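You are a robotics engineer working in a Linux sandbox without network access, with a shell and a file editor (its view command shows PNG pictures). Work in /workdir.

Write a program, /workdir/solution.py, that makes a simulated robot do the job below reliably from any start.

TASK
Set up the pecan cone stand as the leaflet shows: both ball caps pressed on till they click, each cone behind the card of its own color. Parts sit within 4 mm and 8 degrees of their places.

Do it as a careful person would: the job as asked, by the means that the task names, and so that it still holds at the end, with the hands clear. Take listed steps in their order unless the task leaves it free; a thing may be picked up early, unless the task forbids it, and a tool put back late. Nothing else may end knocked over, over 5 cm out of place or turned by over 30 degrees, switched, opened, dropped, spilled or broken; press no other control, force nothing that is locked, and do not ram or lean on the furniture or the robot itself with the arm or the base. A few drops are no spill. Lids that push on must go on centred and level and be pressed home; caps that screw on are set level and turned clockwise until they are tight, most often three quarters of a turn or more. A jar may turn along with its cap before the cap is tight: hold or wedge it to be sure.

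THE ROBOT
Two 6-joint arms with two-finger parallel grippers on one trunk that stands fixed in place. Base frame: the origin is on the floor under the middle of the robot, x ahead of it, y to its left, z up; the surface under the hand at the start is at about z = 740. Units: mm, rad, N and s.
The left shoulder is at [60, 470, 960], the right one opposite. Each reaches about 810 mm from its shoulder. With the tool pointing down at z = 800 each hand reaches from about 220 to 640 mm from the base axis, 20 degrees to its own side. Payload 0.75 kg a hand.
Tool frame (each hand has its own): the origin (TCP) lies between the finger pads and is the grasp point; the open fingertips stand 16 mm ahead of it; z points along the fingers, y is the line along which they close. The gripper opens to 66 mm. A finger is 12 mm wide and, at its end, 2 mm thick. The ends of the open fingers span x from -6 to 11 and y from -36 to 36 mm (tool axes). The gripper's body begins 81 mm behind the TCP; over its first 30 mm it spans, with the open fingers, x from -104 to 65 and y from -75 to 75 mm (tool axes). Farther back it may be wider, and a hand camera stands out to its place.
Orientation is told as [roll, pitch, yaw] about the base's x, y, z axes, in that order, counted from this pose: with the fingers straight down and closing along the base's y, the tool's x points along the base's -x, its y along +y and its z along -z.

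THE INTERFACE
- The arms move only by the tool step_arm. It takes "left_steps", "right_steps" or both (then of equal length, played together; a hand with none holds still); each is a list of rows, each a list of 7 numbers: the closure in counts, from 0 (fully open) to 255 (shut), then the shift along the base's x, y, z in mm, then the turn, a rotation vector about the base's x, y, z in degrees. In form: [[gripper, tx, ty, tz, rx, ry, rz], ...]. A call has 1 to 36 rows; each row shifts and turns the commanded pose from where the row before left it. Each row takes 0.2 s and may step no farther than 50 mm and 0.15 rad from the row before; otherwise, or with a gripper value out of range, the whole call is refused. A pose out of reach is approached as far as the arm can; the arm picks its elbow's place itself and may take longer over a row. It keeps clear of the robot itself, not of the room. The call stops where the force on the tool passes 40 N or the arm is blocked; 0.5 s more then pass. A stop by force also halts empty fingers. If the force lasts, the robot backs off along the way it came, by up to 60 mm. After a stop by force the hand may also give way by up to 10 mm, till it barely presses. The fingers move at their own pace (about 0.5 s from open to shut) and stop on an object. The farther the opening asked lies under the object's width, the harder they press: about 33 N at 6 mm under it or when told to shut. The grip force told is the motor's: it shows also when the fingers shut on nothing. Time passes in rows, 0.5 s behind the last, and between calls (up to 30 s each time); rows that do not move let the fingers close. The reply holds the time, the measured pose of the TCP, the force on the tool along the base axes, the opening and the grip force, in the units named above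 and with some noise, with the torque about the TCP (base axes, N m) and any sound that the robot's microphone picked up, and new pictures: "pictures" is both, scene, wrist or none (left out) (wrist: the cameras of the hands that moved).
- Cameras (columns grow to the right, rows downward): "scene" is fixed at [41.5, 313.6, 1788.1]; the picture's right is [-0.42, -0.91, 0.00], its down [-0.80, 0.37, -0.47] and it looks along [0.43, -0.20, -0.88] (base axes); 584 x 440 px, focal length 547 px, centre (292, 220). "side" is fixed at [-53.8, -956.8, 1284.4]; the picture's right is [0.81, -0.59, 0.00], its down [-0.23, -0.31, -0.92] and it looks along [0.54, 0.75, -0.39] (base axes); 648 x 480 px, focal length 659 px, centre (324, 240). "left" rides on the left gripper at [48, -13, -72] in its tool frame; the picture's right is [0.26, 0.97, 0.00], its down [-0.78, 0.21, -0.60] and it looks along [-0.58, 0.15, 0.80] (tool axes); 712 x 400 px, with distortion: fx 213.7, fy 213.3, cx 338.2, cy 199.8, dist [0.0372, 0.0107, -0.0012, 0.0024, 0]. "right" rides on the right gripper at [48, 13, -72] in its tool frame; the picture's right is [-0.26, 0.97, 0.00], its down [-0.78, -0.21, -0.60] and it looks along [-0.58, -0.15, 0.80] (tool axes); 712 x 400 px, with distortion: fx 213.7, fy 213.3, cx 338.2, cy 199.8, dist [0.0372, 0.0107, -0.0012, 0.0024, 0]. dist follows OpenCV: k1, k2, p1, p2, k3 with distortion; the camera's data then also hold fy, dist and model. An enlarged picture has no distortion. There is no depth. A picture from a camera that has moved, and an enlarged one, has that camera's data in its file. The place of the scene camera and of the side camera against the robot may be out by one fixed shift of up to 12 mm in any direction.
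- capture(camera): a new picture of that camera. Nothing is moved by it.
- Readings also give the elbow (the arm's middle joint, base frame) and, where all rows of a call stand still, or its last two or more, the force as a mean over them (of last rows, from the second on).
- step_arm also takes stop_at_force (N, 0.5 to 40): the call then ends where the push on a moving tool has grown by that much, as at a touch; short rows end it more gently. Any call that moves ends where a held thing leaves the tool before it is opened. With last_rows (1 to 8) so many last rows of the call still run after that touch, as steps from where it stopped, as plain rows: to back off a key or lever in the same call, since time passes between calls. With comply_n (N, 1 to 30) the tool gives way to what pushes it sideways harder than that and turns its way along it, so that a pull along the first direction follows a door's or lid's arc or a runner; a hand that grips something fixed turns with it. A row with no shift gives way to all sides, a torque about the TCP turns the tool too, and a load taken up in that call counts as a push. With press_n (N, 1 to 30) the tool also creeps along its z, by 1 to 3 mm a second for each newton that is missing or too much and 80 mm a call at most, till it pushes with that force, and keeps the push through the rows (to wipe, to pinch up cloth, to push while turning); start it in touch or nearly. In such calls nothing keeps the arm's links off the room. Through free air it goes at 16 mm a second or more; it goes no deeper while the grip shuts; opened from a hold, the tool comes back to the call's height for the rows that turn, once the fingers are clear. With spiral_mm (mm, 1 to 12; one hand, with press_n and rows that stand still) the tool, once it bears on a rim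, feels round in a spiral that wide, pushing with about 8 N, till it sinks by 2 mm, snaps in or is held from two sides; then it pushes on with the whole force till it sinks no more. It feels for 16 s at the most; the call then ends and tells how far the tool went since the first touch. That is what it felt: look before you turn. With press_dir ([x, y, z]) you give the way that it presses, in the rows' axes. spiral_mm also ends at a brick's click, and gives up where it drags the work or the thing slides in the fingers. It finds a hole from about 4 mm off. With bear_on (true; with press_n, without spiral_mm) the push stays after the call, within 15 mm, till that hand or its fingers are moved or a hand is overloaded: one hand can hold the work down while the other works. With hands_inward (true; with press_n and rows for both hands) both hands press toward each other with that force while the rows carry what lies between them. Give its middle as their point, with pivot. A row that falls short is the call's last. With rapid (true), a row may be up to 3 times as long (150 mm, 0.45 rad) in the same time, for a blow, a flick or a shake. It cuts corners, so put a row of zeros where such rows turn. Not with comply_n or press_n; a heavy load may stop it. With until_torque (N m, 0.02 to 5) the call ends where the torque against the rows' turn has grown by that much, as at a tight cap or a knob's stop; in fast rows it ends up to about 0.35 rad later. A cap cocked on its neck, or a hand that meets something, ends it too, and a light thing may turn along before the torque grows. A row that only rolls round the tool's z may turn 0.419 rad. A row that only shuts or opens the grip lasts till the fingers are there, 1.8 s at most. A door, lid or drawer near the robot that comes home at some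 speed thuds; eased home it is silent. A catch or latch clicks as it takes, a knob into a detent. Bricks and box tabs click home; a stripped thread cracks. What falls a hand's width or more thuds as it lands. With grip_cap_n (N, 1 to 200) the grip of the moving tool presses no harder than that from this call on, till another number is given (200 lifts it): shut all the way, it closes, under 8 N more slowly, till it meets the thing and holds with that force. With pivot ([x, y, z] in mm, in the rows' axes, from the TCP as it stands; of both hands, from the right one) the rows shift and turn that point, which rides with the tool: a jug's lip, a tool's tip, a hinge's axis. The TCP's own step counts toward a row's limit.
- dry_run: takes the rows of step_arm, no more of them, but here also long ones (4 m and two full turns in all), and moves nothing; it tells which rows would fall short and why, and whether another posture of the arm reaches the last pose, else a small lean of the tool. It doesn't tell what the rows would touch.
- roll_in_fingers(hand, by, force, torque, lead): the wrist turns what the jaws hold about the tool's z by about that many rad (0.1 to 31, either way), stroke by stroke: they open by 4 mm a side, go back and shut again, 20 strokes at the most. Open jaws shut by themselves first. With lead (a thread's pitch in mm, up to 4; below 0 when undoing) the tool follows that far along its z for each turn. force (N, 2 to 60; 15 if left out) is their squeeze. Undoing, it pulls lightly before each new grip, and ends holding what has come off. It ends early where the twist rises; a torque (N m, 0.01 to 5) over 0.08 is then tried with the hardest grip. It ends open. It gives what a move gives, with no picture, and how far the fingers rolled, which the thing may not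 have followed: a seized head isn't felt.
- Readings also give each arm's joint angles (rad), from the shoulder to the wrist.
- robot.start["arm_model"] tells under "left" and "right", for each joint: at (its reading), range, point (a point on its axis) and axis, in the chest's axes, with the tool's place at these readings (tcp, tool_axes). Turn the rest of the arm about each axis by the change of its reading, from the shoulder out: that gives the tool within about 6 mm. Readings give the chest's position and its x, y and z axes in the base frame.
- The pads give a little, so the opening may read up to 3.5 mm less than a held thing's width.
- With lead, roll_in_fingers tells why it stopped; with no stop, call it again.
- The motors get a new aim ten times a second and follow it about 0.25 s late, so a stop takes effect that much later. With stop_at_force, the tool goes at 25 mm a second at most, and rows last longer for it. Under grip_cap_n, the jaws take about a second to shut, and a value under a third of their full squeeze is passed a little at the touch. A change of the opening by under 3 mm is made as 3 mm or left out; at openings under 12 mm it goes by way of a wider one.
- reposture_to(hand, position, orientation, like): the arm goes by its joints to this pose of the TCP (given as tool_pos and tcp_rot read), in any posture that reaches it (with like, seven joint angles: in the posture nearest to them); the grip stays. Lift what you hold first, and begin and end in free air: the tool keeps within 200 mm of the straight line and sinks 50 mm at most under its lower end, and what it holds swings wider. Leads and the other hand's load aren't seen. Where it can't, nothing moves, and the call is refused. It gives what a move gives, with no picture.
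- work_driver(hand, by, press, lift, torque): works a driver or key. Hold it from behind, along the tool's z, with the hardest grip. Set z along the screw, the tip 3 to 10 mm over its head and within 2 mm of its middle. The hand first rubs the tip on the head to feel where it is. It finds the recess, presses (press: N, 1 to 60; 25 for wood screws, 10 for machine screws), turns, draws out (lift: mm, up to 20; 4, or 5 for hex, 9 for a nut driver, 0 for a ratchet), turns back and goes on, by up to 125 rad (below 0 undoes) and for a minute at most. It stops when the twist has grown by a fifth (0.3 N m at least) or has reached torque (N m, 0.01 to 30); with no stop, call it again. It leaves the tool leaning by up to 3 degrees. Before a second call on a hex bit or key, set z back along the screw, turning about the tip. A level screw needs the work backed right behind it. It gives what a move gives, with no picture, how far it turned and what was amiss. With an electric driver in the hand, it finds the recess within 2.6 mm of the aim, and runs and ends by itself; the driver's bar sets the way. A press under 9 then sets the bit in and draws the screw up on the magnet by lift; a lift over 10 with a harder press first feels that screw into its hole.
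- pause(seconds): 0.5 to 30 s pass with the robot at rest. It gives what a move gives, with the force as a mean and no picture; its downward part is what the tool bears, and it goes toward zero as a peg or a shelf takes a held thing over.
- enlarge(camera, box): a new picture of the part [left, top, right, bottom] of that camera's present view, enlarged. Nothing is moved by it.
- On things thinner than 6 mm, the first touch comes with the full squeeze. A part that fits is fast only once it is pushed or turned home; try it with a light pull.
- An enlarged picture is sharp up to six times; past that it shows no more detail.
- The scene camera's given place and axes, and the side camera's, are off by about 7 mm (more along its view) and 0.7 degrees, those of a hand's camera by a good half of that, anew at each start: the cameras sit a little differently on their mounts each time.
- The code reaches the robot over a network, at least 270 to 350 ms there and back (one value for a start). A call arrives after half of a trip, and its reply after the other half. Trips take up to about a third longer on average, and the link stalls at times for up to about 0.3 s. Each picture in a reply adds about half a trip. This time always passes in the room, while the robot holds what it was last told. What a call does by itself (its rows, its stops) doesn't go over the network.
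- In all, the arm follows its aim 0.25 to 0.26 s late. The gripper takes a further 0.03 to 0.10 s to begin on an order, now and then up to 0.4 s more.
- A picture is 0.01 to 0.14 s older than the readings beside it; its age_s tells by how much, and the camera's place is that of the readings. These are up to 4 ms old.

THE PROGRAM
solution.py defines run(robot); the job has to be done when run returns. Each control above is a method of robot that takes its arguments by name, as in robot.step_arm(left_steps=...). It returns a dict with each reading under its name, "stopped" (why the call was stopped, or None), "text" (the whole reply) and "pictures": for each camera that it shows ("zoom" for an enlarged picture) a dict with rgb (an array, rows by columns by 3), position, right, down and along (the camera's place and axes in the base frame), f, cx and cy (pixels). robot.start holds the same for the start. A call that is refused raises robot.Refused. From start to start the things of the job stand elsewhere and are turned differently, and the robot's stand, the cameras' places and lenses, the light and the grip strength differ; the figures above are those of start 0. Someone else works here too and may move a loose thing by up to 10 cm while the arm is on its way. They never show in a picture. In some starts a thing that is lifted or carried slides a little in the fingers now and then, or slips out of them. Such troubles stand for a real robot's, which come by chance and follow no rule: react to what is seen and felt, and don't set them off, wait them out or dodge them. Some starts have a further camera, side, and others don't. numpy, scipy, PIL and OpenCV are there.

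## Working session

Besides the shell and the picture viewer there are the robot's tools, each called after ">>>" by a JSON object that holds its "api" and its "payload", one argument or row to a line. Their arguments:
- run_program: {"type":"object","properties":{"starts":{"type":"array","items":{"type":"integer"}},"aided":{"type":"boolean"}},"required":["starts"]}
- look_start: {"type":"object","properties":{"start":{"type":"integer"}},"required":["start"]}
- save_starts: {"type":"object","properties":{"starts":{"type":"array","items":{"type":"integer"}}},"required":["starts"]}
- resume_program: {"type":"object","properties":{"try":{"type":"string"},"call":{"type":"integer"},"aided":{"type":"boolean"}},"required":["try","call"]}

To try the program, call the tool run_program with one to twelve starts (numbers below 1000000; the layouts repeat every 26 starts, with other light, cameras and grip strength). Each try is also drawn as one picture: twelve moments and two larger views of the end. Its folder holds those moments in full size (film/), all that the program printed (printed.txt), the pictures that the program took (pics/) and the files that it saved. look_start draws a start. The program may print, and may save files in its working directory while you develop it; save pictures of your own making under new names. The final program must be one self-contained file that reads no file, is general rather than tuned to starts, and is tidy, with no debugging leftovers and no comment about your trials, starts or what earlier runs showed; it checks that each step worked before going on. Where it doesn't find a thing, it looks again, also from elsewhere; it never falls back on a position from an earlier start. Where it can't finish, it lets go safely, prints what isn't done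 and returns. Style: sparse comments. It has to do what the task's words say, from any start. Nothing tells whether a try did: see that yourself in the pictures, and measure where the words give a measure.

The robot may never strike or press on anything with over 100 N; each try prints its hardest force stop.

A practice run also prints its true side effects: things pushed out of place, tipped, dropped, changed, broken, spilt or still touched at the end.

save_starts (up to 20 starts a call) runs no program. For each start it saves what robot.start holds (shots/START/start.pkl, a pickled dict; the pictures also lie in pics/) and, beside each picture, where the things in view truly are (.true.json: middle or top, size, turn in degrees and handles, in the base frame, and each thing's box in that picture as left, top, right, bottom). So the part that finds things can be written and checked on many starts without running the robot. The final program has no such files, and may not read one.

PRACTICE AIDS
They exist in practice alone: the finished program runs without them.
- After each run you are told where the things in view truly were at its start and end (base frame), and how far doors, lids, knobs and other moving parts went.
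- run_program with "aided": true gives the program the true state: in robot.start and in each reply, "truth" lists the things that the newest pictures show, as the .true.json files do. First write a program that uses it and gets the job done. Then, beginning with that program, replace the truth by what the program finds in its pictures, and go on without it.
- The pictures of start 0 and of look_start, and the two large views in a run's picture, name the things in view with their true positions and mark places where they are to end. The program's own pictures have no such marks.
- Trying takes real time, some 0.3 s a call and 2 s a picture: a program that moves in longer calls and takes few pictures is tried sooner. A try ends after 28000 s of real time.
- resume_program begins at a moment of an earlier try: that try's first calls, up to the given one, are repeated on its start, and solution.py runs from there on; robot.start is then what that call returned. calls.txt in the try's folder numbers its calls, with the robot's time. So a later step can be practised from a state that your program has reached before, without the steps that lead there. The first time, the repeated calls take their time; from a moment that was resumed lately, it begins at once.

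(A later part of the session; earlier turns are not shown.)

View /tmp/v.jpg

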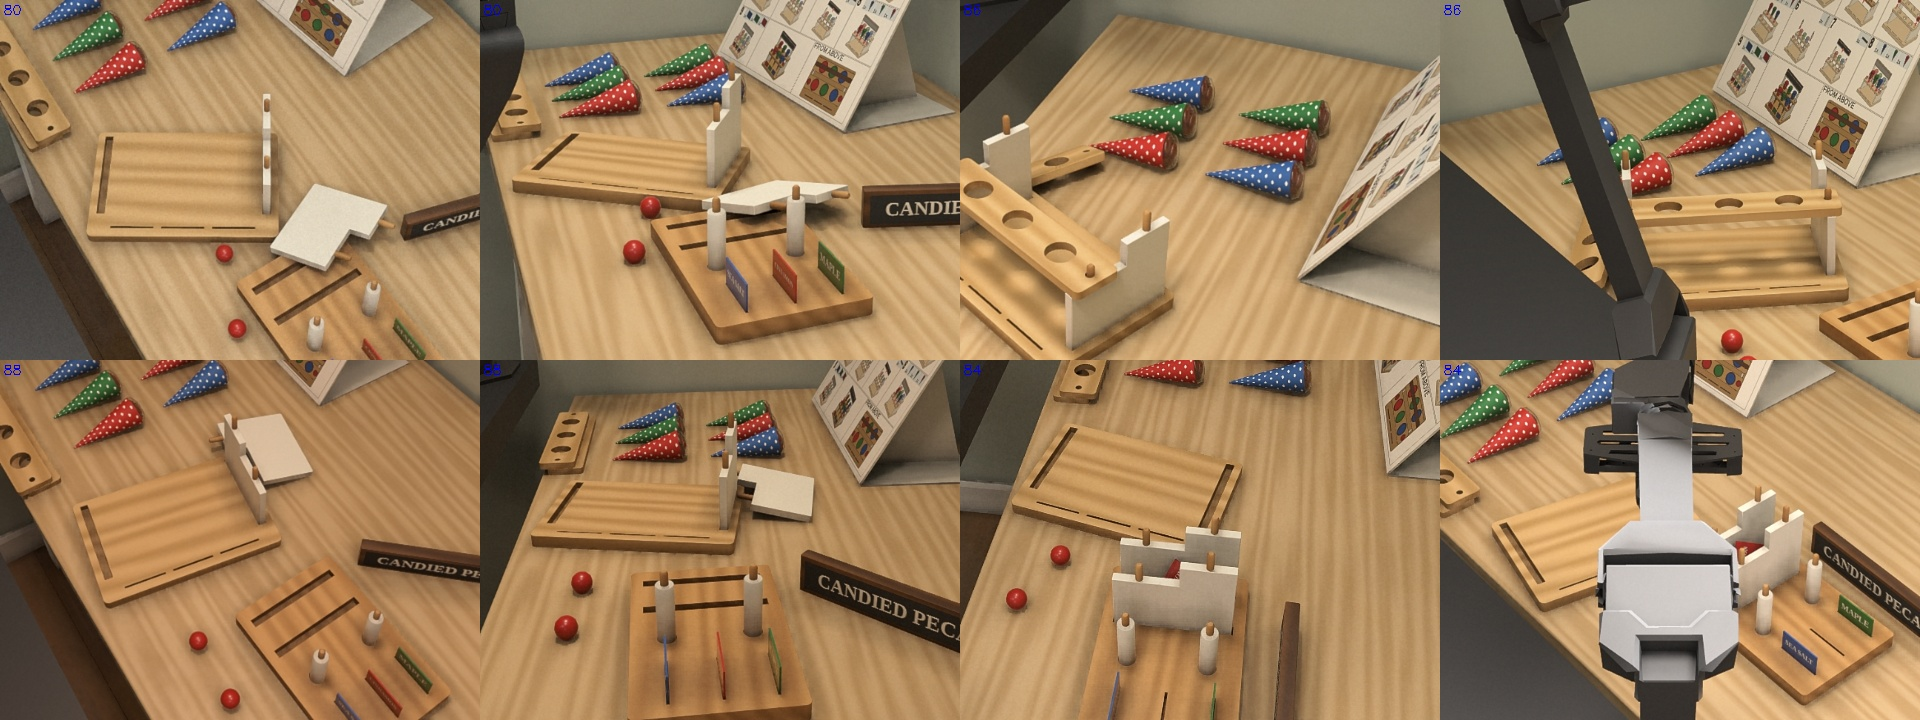

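```bash
cd /workdir; wc -l src/*.py; cat dev/cfg.py
```

```text
   110 src/a_geom.py
   165 src/b_shape.py
   140 src/c_parts.py
   465 src/d_vision.py
   281 src/e_arm.py
   228 src/f_sight.py
   238 src/g_motion.py
   286 src/h_plan.py
   186 src/i_skill.py
   417 src/j_job.py
  2516 total
DROPS={80:{'right end board':.5,'left end board':0},84:{'blue card':.5,'green card':0,'red card':.9},
86:{'front shelf':.5,'back shelf':.9,'left sign post':.5,'right sign post':0},90:{'sign':.5},
81:{'left ball cap':.5,'right ball cap':0,'blue back cone':.5,'green back cone':.9,'red back cone':0},
88:{'right end board':.9,'left end board':.25},91:{'blue card':.25,'green card':.75}}
ONLY={80:('board',),84:('card',),86:('board','shelf','post'),90:('board','shelf','sign'),81:('board','shelf','cap','back cone'),101:('board','shelf'),88:('board',),91:('card',)}
```

```bash
cd /workdir; cat src/j_job.py
```

```text
# ---------------------------------------------------------------- the job

# for each kind: how deep it goes onto or into its place, how well it has to be lined up, and its play when there
FITS = {"board": (10, 0.8, spread((0.4, 0.5, 0.3), (0.2, 0.6, 0.3))),
        "shelf": (22, 1.0, spread((0.8, 0.5, 0.4), (0.3, 0.2, 0.3))),
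        "cap": (12, 0.9, spread((0.8, 0.6, 1.0), 0.1)),
        "cone": (73, 1.0, spread((0.8, 0.8, 1.0), (2.0, 2.0, 0.1))),
        "post": (12, 0.9, spread((0.8, 0.6, 0.5), (0.6, 0.6, 0.1))),
        "sign": (14, 1.0, spread((1.2, 0.8, 0.5), (1.0, 0.2, 0.4))),
        "card": (7, 0.8, spread((0.4, 0.4, 0.7), (2.5, 0.5, 0.5)))}
# the cones leave no room for the hand right above a card, so it goes in leaning forward, till the slot has pried it
# somewhat upright in the fingers, and drops the last bit
CARD_LEAN, CARD_PRY, CARD_DROP = rad(13), rad(4.5), 3.0


class Place:
    """Where a part belongs: on a point of one or two parts that are put up before it."""

    def __init__(self, name, kind, paint, *bearers):
        self.name, self.kind, self.paint, self.bearers, self.thing = name, kind, paint, bearers, None
        self.seat = at(*np.mean([apply(place.seat, point) for place, point in bearers], 0)) if bearers else np.eye(4)
        self.ground = bearers[0][0].ground if bearers else self

    def goal(self):
        points = [apply(place.thing.T, point) for place, point in self.bearers]
        along = points[1] - points[0] if len(points) == 2 else self.bearers[0][0].thing.T[:3, 0]
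        return at(*np.mean(points, 0), np.arctan2(along[1], along[0]))

    def entry(self):
        return self.goal() @ pose(rx(CARD_LEAN), CARD_DROP * Z) if self.kind == "card" else self.goal()

    def surroundings(self):
        return surroundings(Thing(self.kind, T=raised(self.goal(), FITS[self.kind][0] / 2)), 30)

    def holds(self, thing, slack=1.0):
        """Whether a thing sits well in this place."""
        point, lean = (np.array([0, 0, 5.0]), 9) if self.kind == "card" else (thing.shape.middle, 5)
        off = norm(apply(thing.T, point) - apply(self.goal(), point))
        high = abs(apply(thing.T, thing.shape.ends)[:, 2] - self.goal()[2, 3]).max()
        return off < 3.2 * slack and high < 2.8 * slack and (deg(tilt_of(thing.T)) < lean * slack or self.kind == "cap")


def leaflet_steps():
    """The base, and the places in the order of the leaflet."""
    base, ends = Place("base", "base", None), (("left", -END), ("right", END))
    rows = [(paint, COLOURS[paint]) for paint in ("blue", "green", "red")]
    boards = [Place(f"{end} end board", "board", None, (base, (u, 14, 6))) for end, u in ends]
    on_boards = lambda name, kind, point: [Place(f"{end} {name}", kind, None, (board, point))
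                                           for (end, _), board in zip(ends, boards)]
    front = Place("front shelf", "shelf", None, *((board, (0, -36, 82)) for board in boards))
    back = Place("back shelf", "shelf", None, *((board, (0, 36, 110)) for board in boards))
    caps, posts = on_boards("ball cap", "cap", (0, -36, 92)), on_boards("sign post", "post", (0, 36, 120))
    cones = lambda row, shelf: [Place(f"{paint} {row} cone", "cone", paint, (shelf, (u, 0, -63))) for paint, u in rows]
    sign = Place("sign", "sign", None, *((post, (0, 0, 71)) for post in posts))
    cards = [Place(f"{paint} card", "card", paint, (base, (u, -72, 6))) for paint, u in rows]
    return base, [*boards[::-1], front, back, *caps, *cones("back", back), *posts, sign, *cones("front", front), *cards]


class Job(Handler):
    def __init__(self, robot):
        super().__init__(robot)
        self.ground, self.places = leaflet_steps()
        self.troubles = 0

    @property
    def base(self):
        return self.ground.thing

    def left_at(self, place):
        return [t for t in self.things if t.on is self.base and t.seat is place.seat]

    def parts_for(self, place):
        """The parts that may be taken up for a place: the one that sits badly there, or else the loose ones."""
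        if any(other.thing for other in self.places for bearer, _ in other.bearers if bearer is place):
            return []
        used = [t for t in self.family(self.base) if not t.fallen] + [other.thing for other in self.places]
        return self.left_at(place) or [t for t in self.all(place.kind, place.paint) if t not in used and self.family(t) == [t]]

    def site_cost(self, poses):
        """How hard it would be to put the stand up with its base at each of the poses."""
        rack = self.all("rack")[0]
        near = min(self.arms.values(), key=lambda arm: norm(shoulder(arm.side) - rack.middle))
        overhang = self.edge - footprint(self.base, poses)[..., 0].min(1)
        costs = np.where((overhang < 55) & (poses[:, 0, 3] < 480), np.maximum(overhang, 0) / 60, np.inf)
        for place in self.places:
            if place.kind in ("board", "card", "shelf", "sign") and np.isfinite(costs).any():
                arm, grips, ok = near if place.kind in ("board", "card") else self.other(near), LIFTS[place.kind], costs < 9
                costs[ok] += Stances(self, arm, None, poses[ok] @ place.seat, grips, grips.rise).best.min(1)
                costs[~ok] = np.inf
        return costs

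    def bring_base(self):
        """Does the next move that gets the base to where both arms can work on it; tells whether it is there."""
        self.empty_hands()
        if not self.all("base") or not self.all("rack"):
            raise Trouble("the base or the rack of parts isn't to be found")
        self.ground.thing = self.all("base")[0]
        movable = [t for t in self.things if t.kind in ("shelf", "cap", "cone")]
        way = self.way_over_table(self.base, self.site_cost, movable)
        if way is None:
            raise Trouble("there is no way to get the base within reach")
        if len(way) == 1:
            return True
        prints = footprint(self.base, way[1:])
        blocking = [t for t in movable if floor_room(prints, [t]).min() < 10]
        if not blocking:
            self.slide(self.base, way)
            return False
        plans = []
        for thing in [self.family(t)[-1] for t in blocking]:
            place = next(p for p in self.places[::-1] if p.kind == thing.kind and p.paint in (None, thing.paint))
            stops = self.stops(thing, [Thing("base", T=T) for T in way])
            plans.append((*self.by_table(self.stances(thing, [thing.T]), stops, self.stances(thing, [way[-1] @ place.seat])), thing))
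        cost, arm, hold, stop, thing = min(plans, key=lambda plan: plan[0])
        if cost < np.inf:
            self.take(arm, thing, hold)
            self.lay(arm, stop)
        elif not any(self.make_handy(plan[-1]) for plan in plans):
            raise Trouble(f"the {thing} can't be got out of the way of the base")
        return False

    def fill(self, place):
        """Does the next move that gets a part to its place; tells whether it is there."""
        if self.base not in self.things:
            raise Trouble("the stand isn't to be found")
        for arm in self.arms.values():
            if arm.held and self.troubles % 2 and not toppled(arm.held):
                return self.put_up(arm, place)
        self.empty_hands()
        if place.kind == "card":
            self.name_cards()
        return self.already_there(place) or self.fetch(place)

    def already_there(self, place):
        """Has a close look at what was left at a place or fell into it; tells whether that sits well."""
        for thing in self.all(place.kind, place.paint):
            if thing.fallen and place.holds(thing, 1.5):
                self.leave(thing, place)
        for thing in self.left_at(place):
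            stances = self.stances(thing, [place.entry()])
            cost, arm, hold, _ = self.direct(stances, stances)
            if cost < np.inf:
                arm.set_fingers(LIFTS[thing.kind].opening)
                self.travel(arm, raised(place.entry() @ hold, LIFTS[thing.kind].rise))
                if self.settle(arm, place, thing):
                    return True
        return False

    def fetch(self, place):
        """Carries a part to its place in one hand or from hand to hand, or else gets it to where that can be done."""
        ends_at = lambda thing, place: self.stances(thing, [place.entry()], FITS[place.kind][0] + 8)
        options = [(t, self.stances(t, [t.T], grips=lifts(t)), ends_at(t, place)) for t in self.parts_for(place)]
        if not options:
            raise Trouble(f"there is no part for the {place.name}")
        upright = [option for option in options if not toppled(option[0])]
        plans = [(*self.direct(starts, ends), thing) for thing, starts, ends in upright]
        if any(plan[0] < np.inf for plan in plans):
            _, arm, hold, _, thing = min(plans, key=lambda plan: plan[0])
            self.take(arm, thing, hold)
            return self.put_up(arm, place)
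        for option in options:
            if taker := self.pass_on(*option):
                return self.put_up(taker, place)
        for thing, starts, ends in upright:
            cost, arm, hold, stop = self.by_table(starts, self.stops(thing), ends)
            if cost < np.inf:
                self.take(arm, thing, hold)
                self.lay(arm, stop)
                return False
        thing, starts, ends = options[-1]
        if thing.kind == "card" and toppled(thing):
            for slot in [p for p in self.places if p.kind == "card" and not p.thing]:
                if taker := self.pass_on(thing, starts, ends_at(thing, slot)):
                    self.put_up(taker, slot)
                    slot.thing, thing.fallen = None, True
                    return False
        if any(self.make_handy(option[0]) for option in upright):
            return False
        if thing.kind != "sign" or toppled(thing):
            raise Trouble(f"the {thing} can't be got to its place")
        return self.put_up(self.reach_for(thing, ends), place)

    def make_handy(self, thing):
        """Slides a thing that lies too far off or too close to the robot to be lifted; tells whether it could."""
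        def worth(poses):
            costs = np.min([some.best.min(1) for some in self.stances(thing, poses)], 0)
            return np.where(footprint(thing, poses)[..., 0].min(1) > PLATFORM + 65, 3 * costs, np.inf)

        way = self.way_over_table(thing, worth) if thing.kind in SLIDES and thing.on is None else None
        if way is None or len(way) == 1:
            return False
        self.slide(thing, way)
        return True

    def reach_for(self, thing, ends):
        """Tips a far sign into the fingers of one arm and hands it to the other; gives that arm."""
        starts = lambda tip: [Stances(self, arm, thing, [thing.T @ tip], FAR_OFF, 35, slant=0.9) for arm in self.arms.values()]
        for tip in sorted(TIPS, key=lambda tip: min(some.best.min() for some in starts(tip))):
            if taker := self.pass_on(thing, starts(tip), ends, tip):
                return taker
        raise Trouble(f"the {thing} is out of reach")

    def pass_on(self, thing, starts, ends, tip=UPRIGHT):
        """Takes a thing up and hands it to the other arm, if that gets it to its end; gives that arm."""
        cost, arm, hold, meeting, holds = self.by_hand(thing, starts, ends)
        if cost == np.inf:
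            return None
        self.take(arm, thing, hold, tip)
        self.hand_over(arm, meeting, holds)
        return self.other(arm)

    def put_up(self, arm, place):
        thing, grips, ground, (depth, tolerance, _) = arm.held, LIFTS[place.kind], place.ground.thing, FITS[place.kind]
        thing.berths.append(place.goal())
        self.best_stance(arm, [place.entry()], depth + 8)
        tool = lambda height: raised(place.entry(), height) @ inv(arm.grip)
        self.travel(arm, tool(depth + 15))
        self.watch_held(arm, place.surroundings(), [ground])
        if self.crowding(arm, thing, tool(0), grips, 0) == np.inf:
            raise Trouble(f"the {thing} sits awkwardly in the fingers")
        if place.kind == "cone":
            depth = 25
            arm.move(tool(depth + 20), speed=8)
        ends = lambda: apply(arm.grip, thing.shape.ends)
        under = lambda height: arm.miss(tool(height), ends())[:, 2]
        look = lambda: self.watch_held(arm, place.surroundings(), [ground], 2)
        arm.snapped = entered = False
        for attempt in range(18):
            self.line_up(arm, lambda: tool(depth + 3), ends(), tolerance, look=look if entered or attempt % 3 == 0 else None)
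            arm.move(tool(depth - (4.5 if place.kind == "card" else 6)), speed=2.5)
            entered = under(depth).min() > 2.2
            if entered and self.seat(arm, place, look):
                break
            for _ in range(3):
                arm.move(raised(arm.T, 3 + max(under(depth + 3).max(), 3)), speed=4)
                if under(depth + 3).max() < 0:
                    break
        else:
            raise Trouble(f"the {thing} doesn't go in")
        self.leave(thing, place)
        self.let_go(arm, grips)
        thing.fast = place.kind == "cap" and arm.snapped
        return self.settle(arm, place, thing)

    def leave(self, thing, place):
        depth, _, play = FITS[place.kind]
        thing.sit(place.ground.thing, place.seat, play, (0, 0, depth))
        if place.kind in ("cap", "card"):
            thing.T = place.goal()

    def seat(self, arm, place, look):
        """Takes a part that has entered its place on down; tells whether it may be let go."""
        thing, goal = arm.held, place.goal()
        if place.kind == "cone":
            arm.move(raised(goal, 1) @ inv(arm.grip), speed=5)
            return True
        if place.kind == "card":
            pried = arm.grip @ twist(np.r_[0, 0, 0, -CARD_PRY * X], thing.pivot)
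            arm.move(raised(place.entry(), -1) @ pose(rx(-CARD_PRY)) @ inv(pried), speed=3)
            look()
            return place.holds(thing, 2.8)
        arm.move(raised(goal, -2) @ inv(arm.grip), speed=5)
        if place.kind == "cap":
            if arm.snapped or place.holds(thing, 1.15) and self.press_home(arm, (9, 13, 16, 19)):
                return True
            look()
            # a cap that is half way down its peg rights itself when it is let go
            off = thing.middle - apply(place.goal(), thing.shape.middle)
            return norm(off[:2]) < 5 and -3.5 < off[2] < 7
        for force in (4, 7, 11):
            arm.push(force, force, force, 0, 0)
            if thing.T[2, 3] < goal[2, 3] + 1:
                break
        look()
        return place.holds(thing, 1.3)

    def settle(self, arm, place, thing):
        """Looks at a part that was left at its place, and presses a cap that hasn't clicked; tells whether it sits well."""
        sure, = self.look([arm.name, *self.fixed], place.surroundings(), {thing: 3})
        if sure < 0.45 and not thing.fast:
            if sure < 0.3:
                self.lose(thing)
            raise Trouble(f"the {thing} isn't to be seen at its place")
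        if place.kind == "cap" and not thing.fast:
            self.press_cap(arm, place, thing)
        if thing.fast or place.holds(thing):
            place.thing = thing
        return place.thing is not None

    def press_home(self, arm, forces):
        """Bears down harder and harder till a cap snaps on, or the fingers slide; tells whether it snapped."""
        lowest = arm.T[2, 3] - 4.5
        with suppress(Trouble):
            for force in forces:
                if arm.snapped or arm.T[2, 3] < lowest or arm.load > 26:
                    break
                arm.push(force, force, force)
        arm.push(0, 0)
        return arm.snapped

    def press_cap(self, arm, place, cap):
        """Presses a cap that sits on its peg with the tips of the fingers."""
        arm.set_fingers(7)
        arm.snapped, R = False, arm.T[:3, :3]
        tool = lambda height: pose(R, apply(place.goal(), (0, 0, 23 + height)) - R @ TIP)
        for _ in range(3):
            self.line_up(arm, lambda: tool(7), [TIP], 1.0)
            arm.move(tool(-1), speed=2.5)
            self.press_home(arm, (9, 13, 16, 19, 22))
            arm.move(raised(arm.T, 25), speed=10)
            cap.fast = arm.snapped
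            self.sight([arm.name, *self.fixed], place.surroundings(), {cap: 3, self.base: 3})
            if cap.fast or not place.holds(cap):
                break

    def set_aside(self, arm):
        """Lays the held thing on the table; what doesn't stand by itself goes back into the rack."""
        thing, rack = arm.held, Place("rack", "rack", None)
        if toppled(thing):
            self.put_down(arm)
        elif thing.kind in ("board", "card") and self.all("rack"):
            rack.thing = self.all("rack")[0]
            self.put_up(arm, Place("rack", thing.kind, thing.paint, (rack, thing.home)))
        else:
            poses, extra = self.free_spots(thing)
            self.lay(arm, self.best_stance(arm, poses, 0, extra))

    def put_down(self, arm):
        """Lowers the held thing onto a free part of the table, however it sits in the fingers."""
        T = self.parks[arm.name]
        P = apply(T, np.vstack([apply(arm.grip, arm.held.shape.wires), TIP]))
        for spot in self.free_spots(arm.held)[0][::50]:
            with suppress(Trouble):
                self.travel(arm, at(*spot[:2, 3] - P[:, :2].mean(0), TABLE + 25 - P[:, 2].min()) @ T)
                arm.move(raised(arm.T, -23), speed=4)
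                return self.let_go(arm, lifts(arm.held))

    def empty_hands(self):
        for arm in self.arms.values():
            if arm.held:
                self.set_aside(arm)

    def persist(self, move, *arguments):
        """Repeats a move, recovering from what goes wrong, till it tells that its step is done."""
        self.troubles, self.setbacks, upset = 0, [], False
        for _ in range(20):
            try:
                if upset:
                    self.recover()
                upset = False
                if move(*arguments):
                    return
            except (Trouble, self.robot.Refused) as trouble:
                print(f"{trouble}; looking again")
                self.troubles, upset = self.troubles + 1, True
                self.setbacks += [arm.T for arm in self.arms.values()]
                if self.troubles > 8:
                    raise
        raise Trouble("many moves led nowhere")

    def inspect(self):
        """Looks the stand over from its front, and frees the places whose parts are amiss; tells whether none is."""
        arm = min(self.arms.values(), key=lambda arm: apply(inv(self.base.T), shoulder(arm.side))[1])
        self.park(self.other(arm))
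        toward = deg(yaw_of(self.base.T)) + 90
        for back, height, lean in ((380, 250, 60), (330, 270, 55), (260, 250, 45), (160, 260, 20)):
            with suppress(Trouble):
                self.travel(arm, pointing(apply(self.base.T, (0, -back, height)), toward, lean, toward))
                break
        P = round_about(self.base.T[:3, 3], 130, 245)
        views = [self.snap(camera, P) for camera in (arm.name, *self.fixed)]
        self.park(arm)
        views += [self.snap(camera, P) for camera in self.fixed]
        self.fit(views, {self.base: 2})
        amiss = []
        for place in self.places:
            thing = place.thing
            others = [t for t in self.things if t is not thing]
            sure = support([Trace(view, [thing], others) for view in views])
            if not place.holds(thing, 1.2) if sure > 0.4 else share_shown(views, [thing], others) > 0.3:
                amiss.append(place)
        for place in amiss:
            print(f"the {place.name} seems out of place")
            place.thing = None
        return not amiss

    def assemble(self):
        self.persist(self.survey)
        self.persist(self.bring_base)
        for _ in range(3):
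            for place in self.places:
                if not place.thing:
                    self.persist(self.fill, place)
            if self.inspect():
                return

    def stand_down(self):
        """Lets go of everything and gets the hands clear."""
        for move in (self.back_off, self.set_aside, self.put_down, self.park):
            for arm in self.arms.values():
                if arm.held or move in (self.back_off, self.park):
                    with suppress(Trouble, self.robot.Refused):
                        move(arm)


def run(robot):
    job = Job(robot)
    try:
        job.assemble()
    except (Trouble, robot.Refused) as trouble:
        print(f"giving up: {trouble}")
        job.stand_down()
    undone = [place.name for place in job.places if not place.thing]
    undone += [f"the click of the {p.name}" for p in job.places if p.kind == "cap" and p.thing and not p.thing.fast]
    print("not done: " + ", ".join(undone) if undone else "the stand is set up")
```

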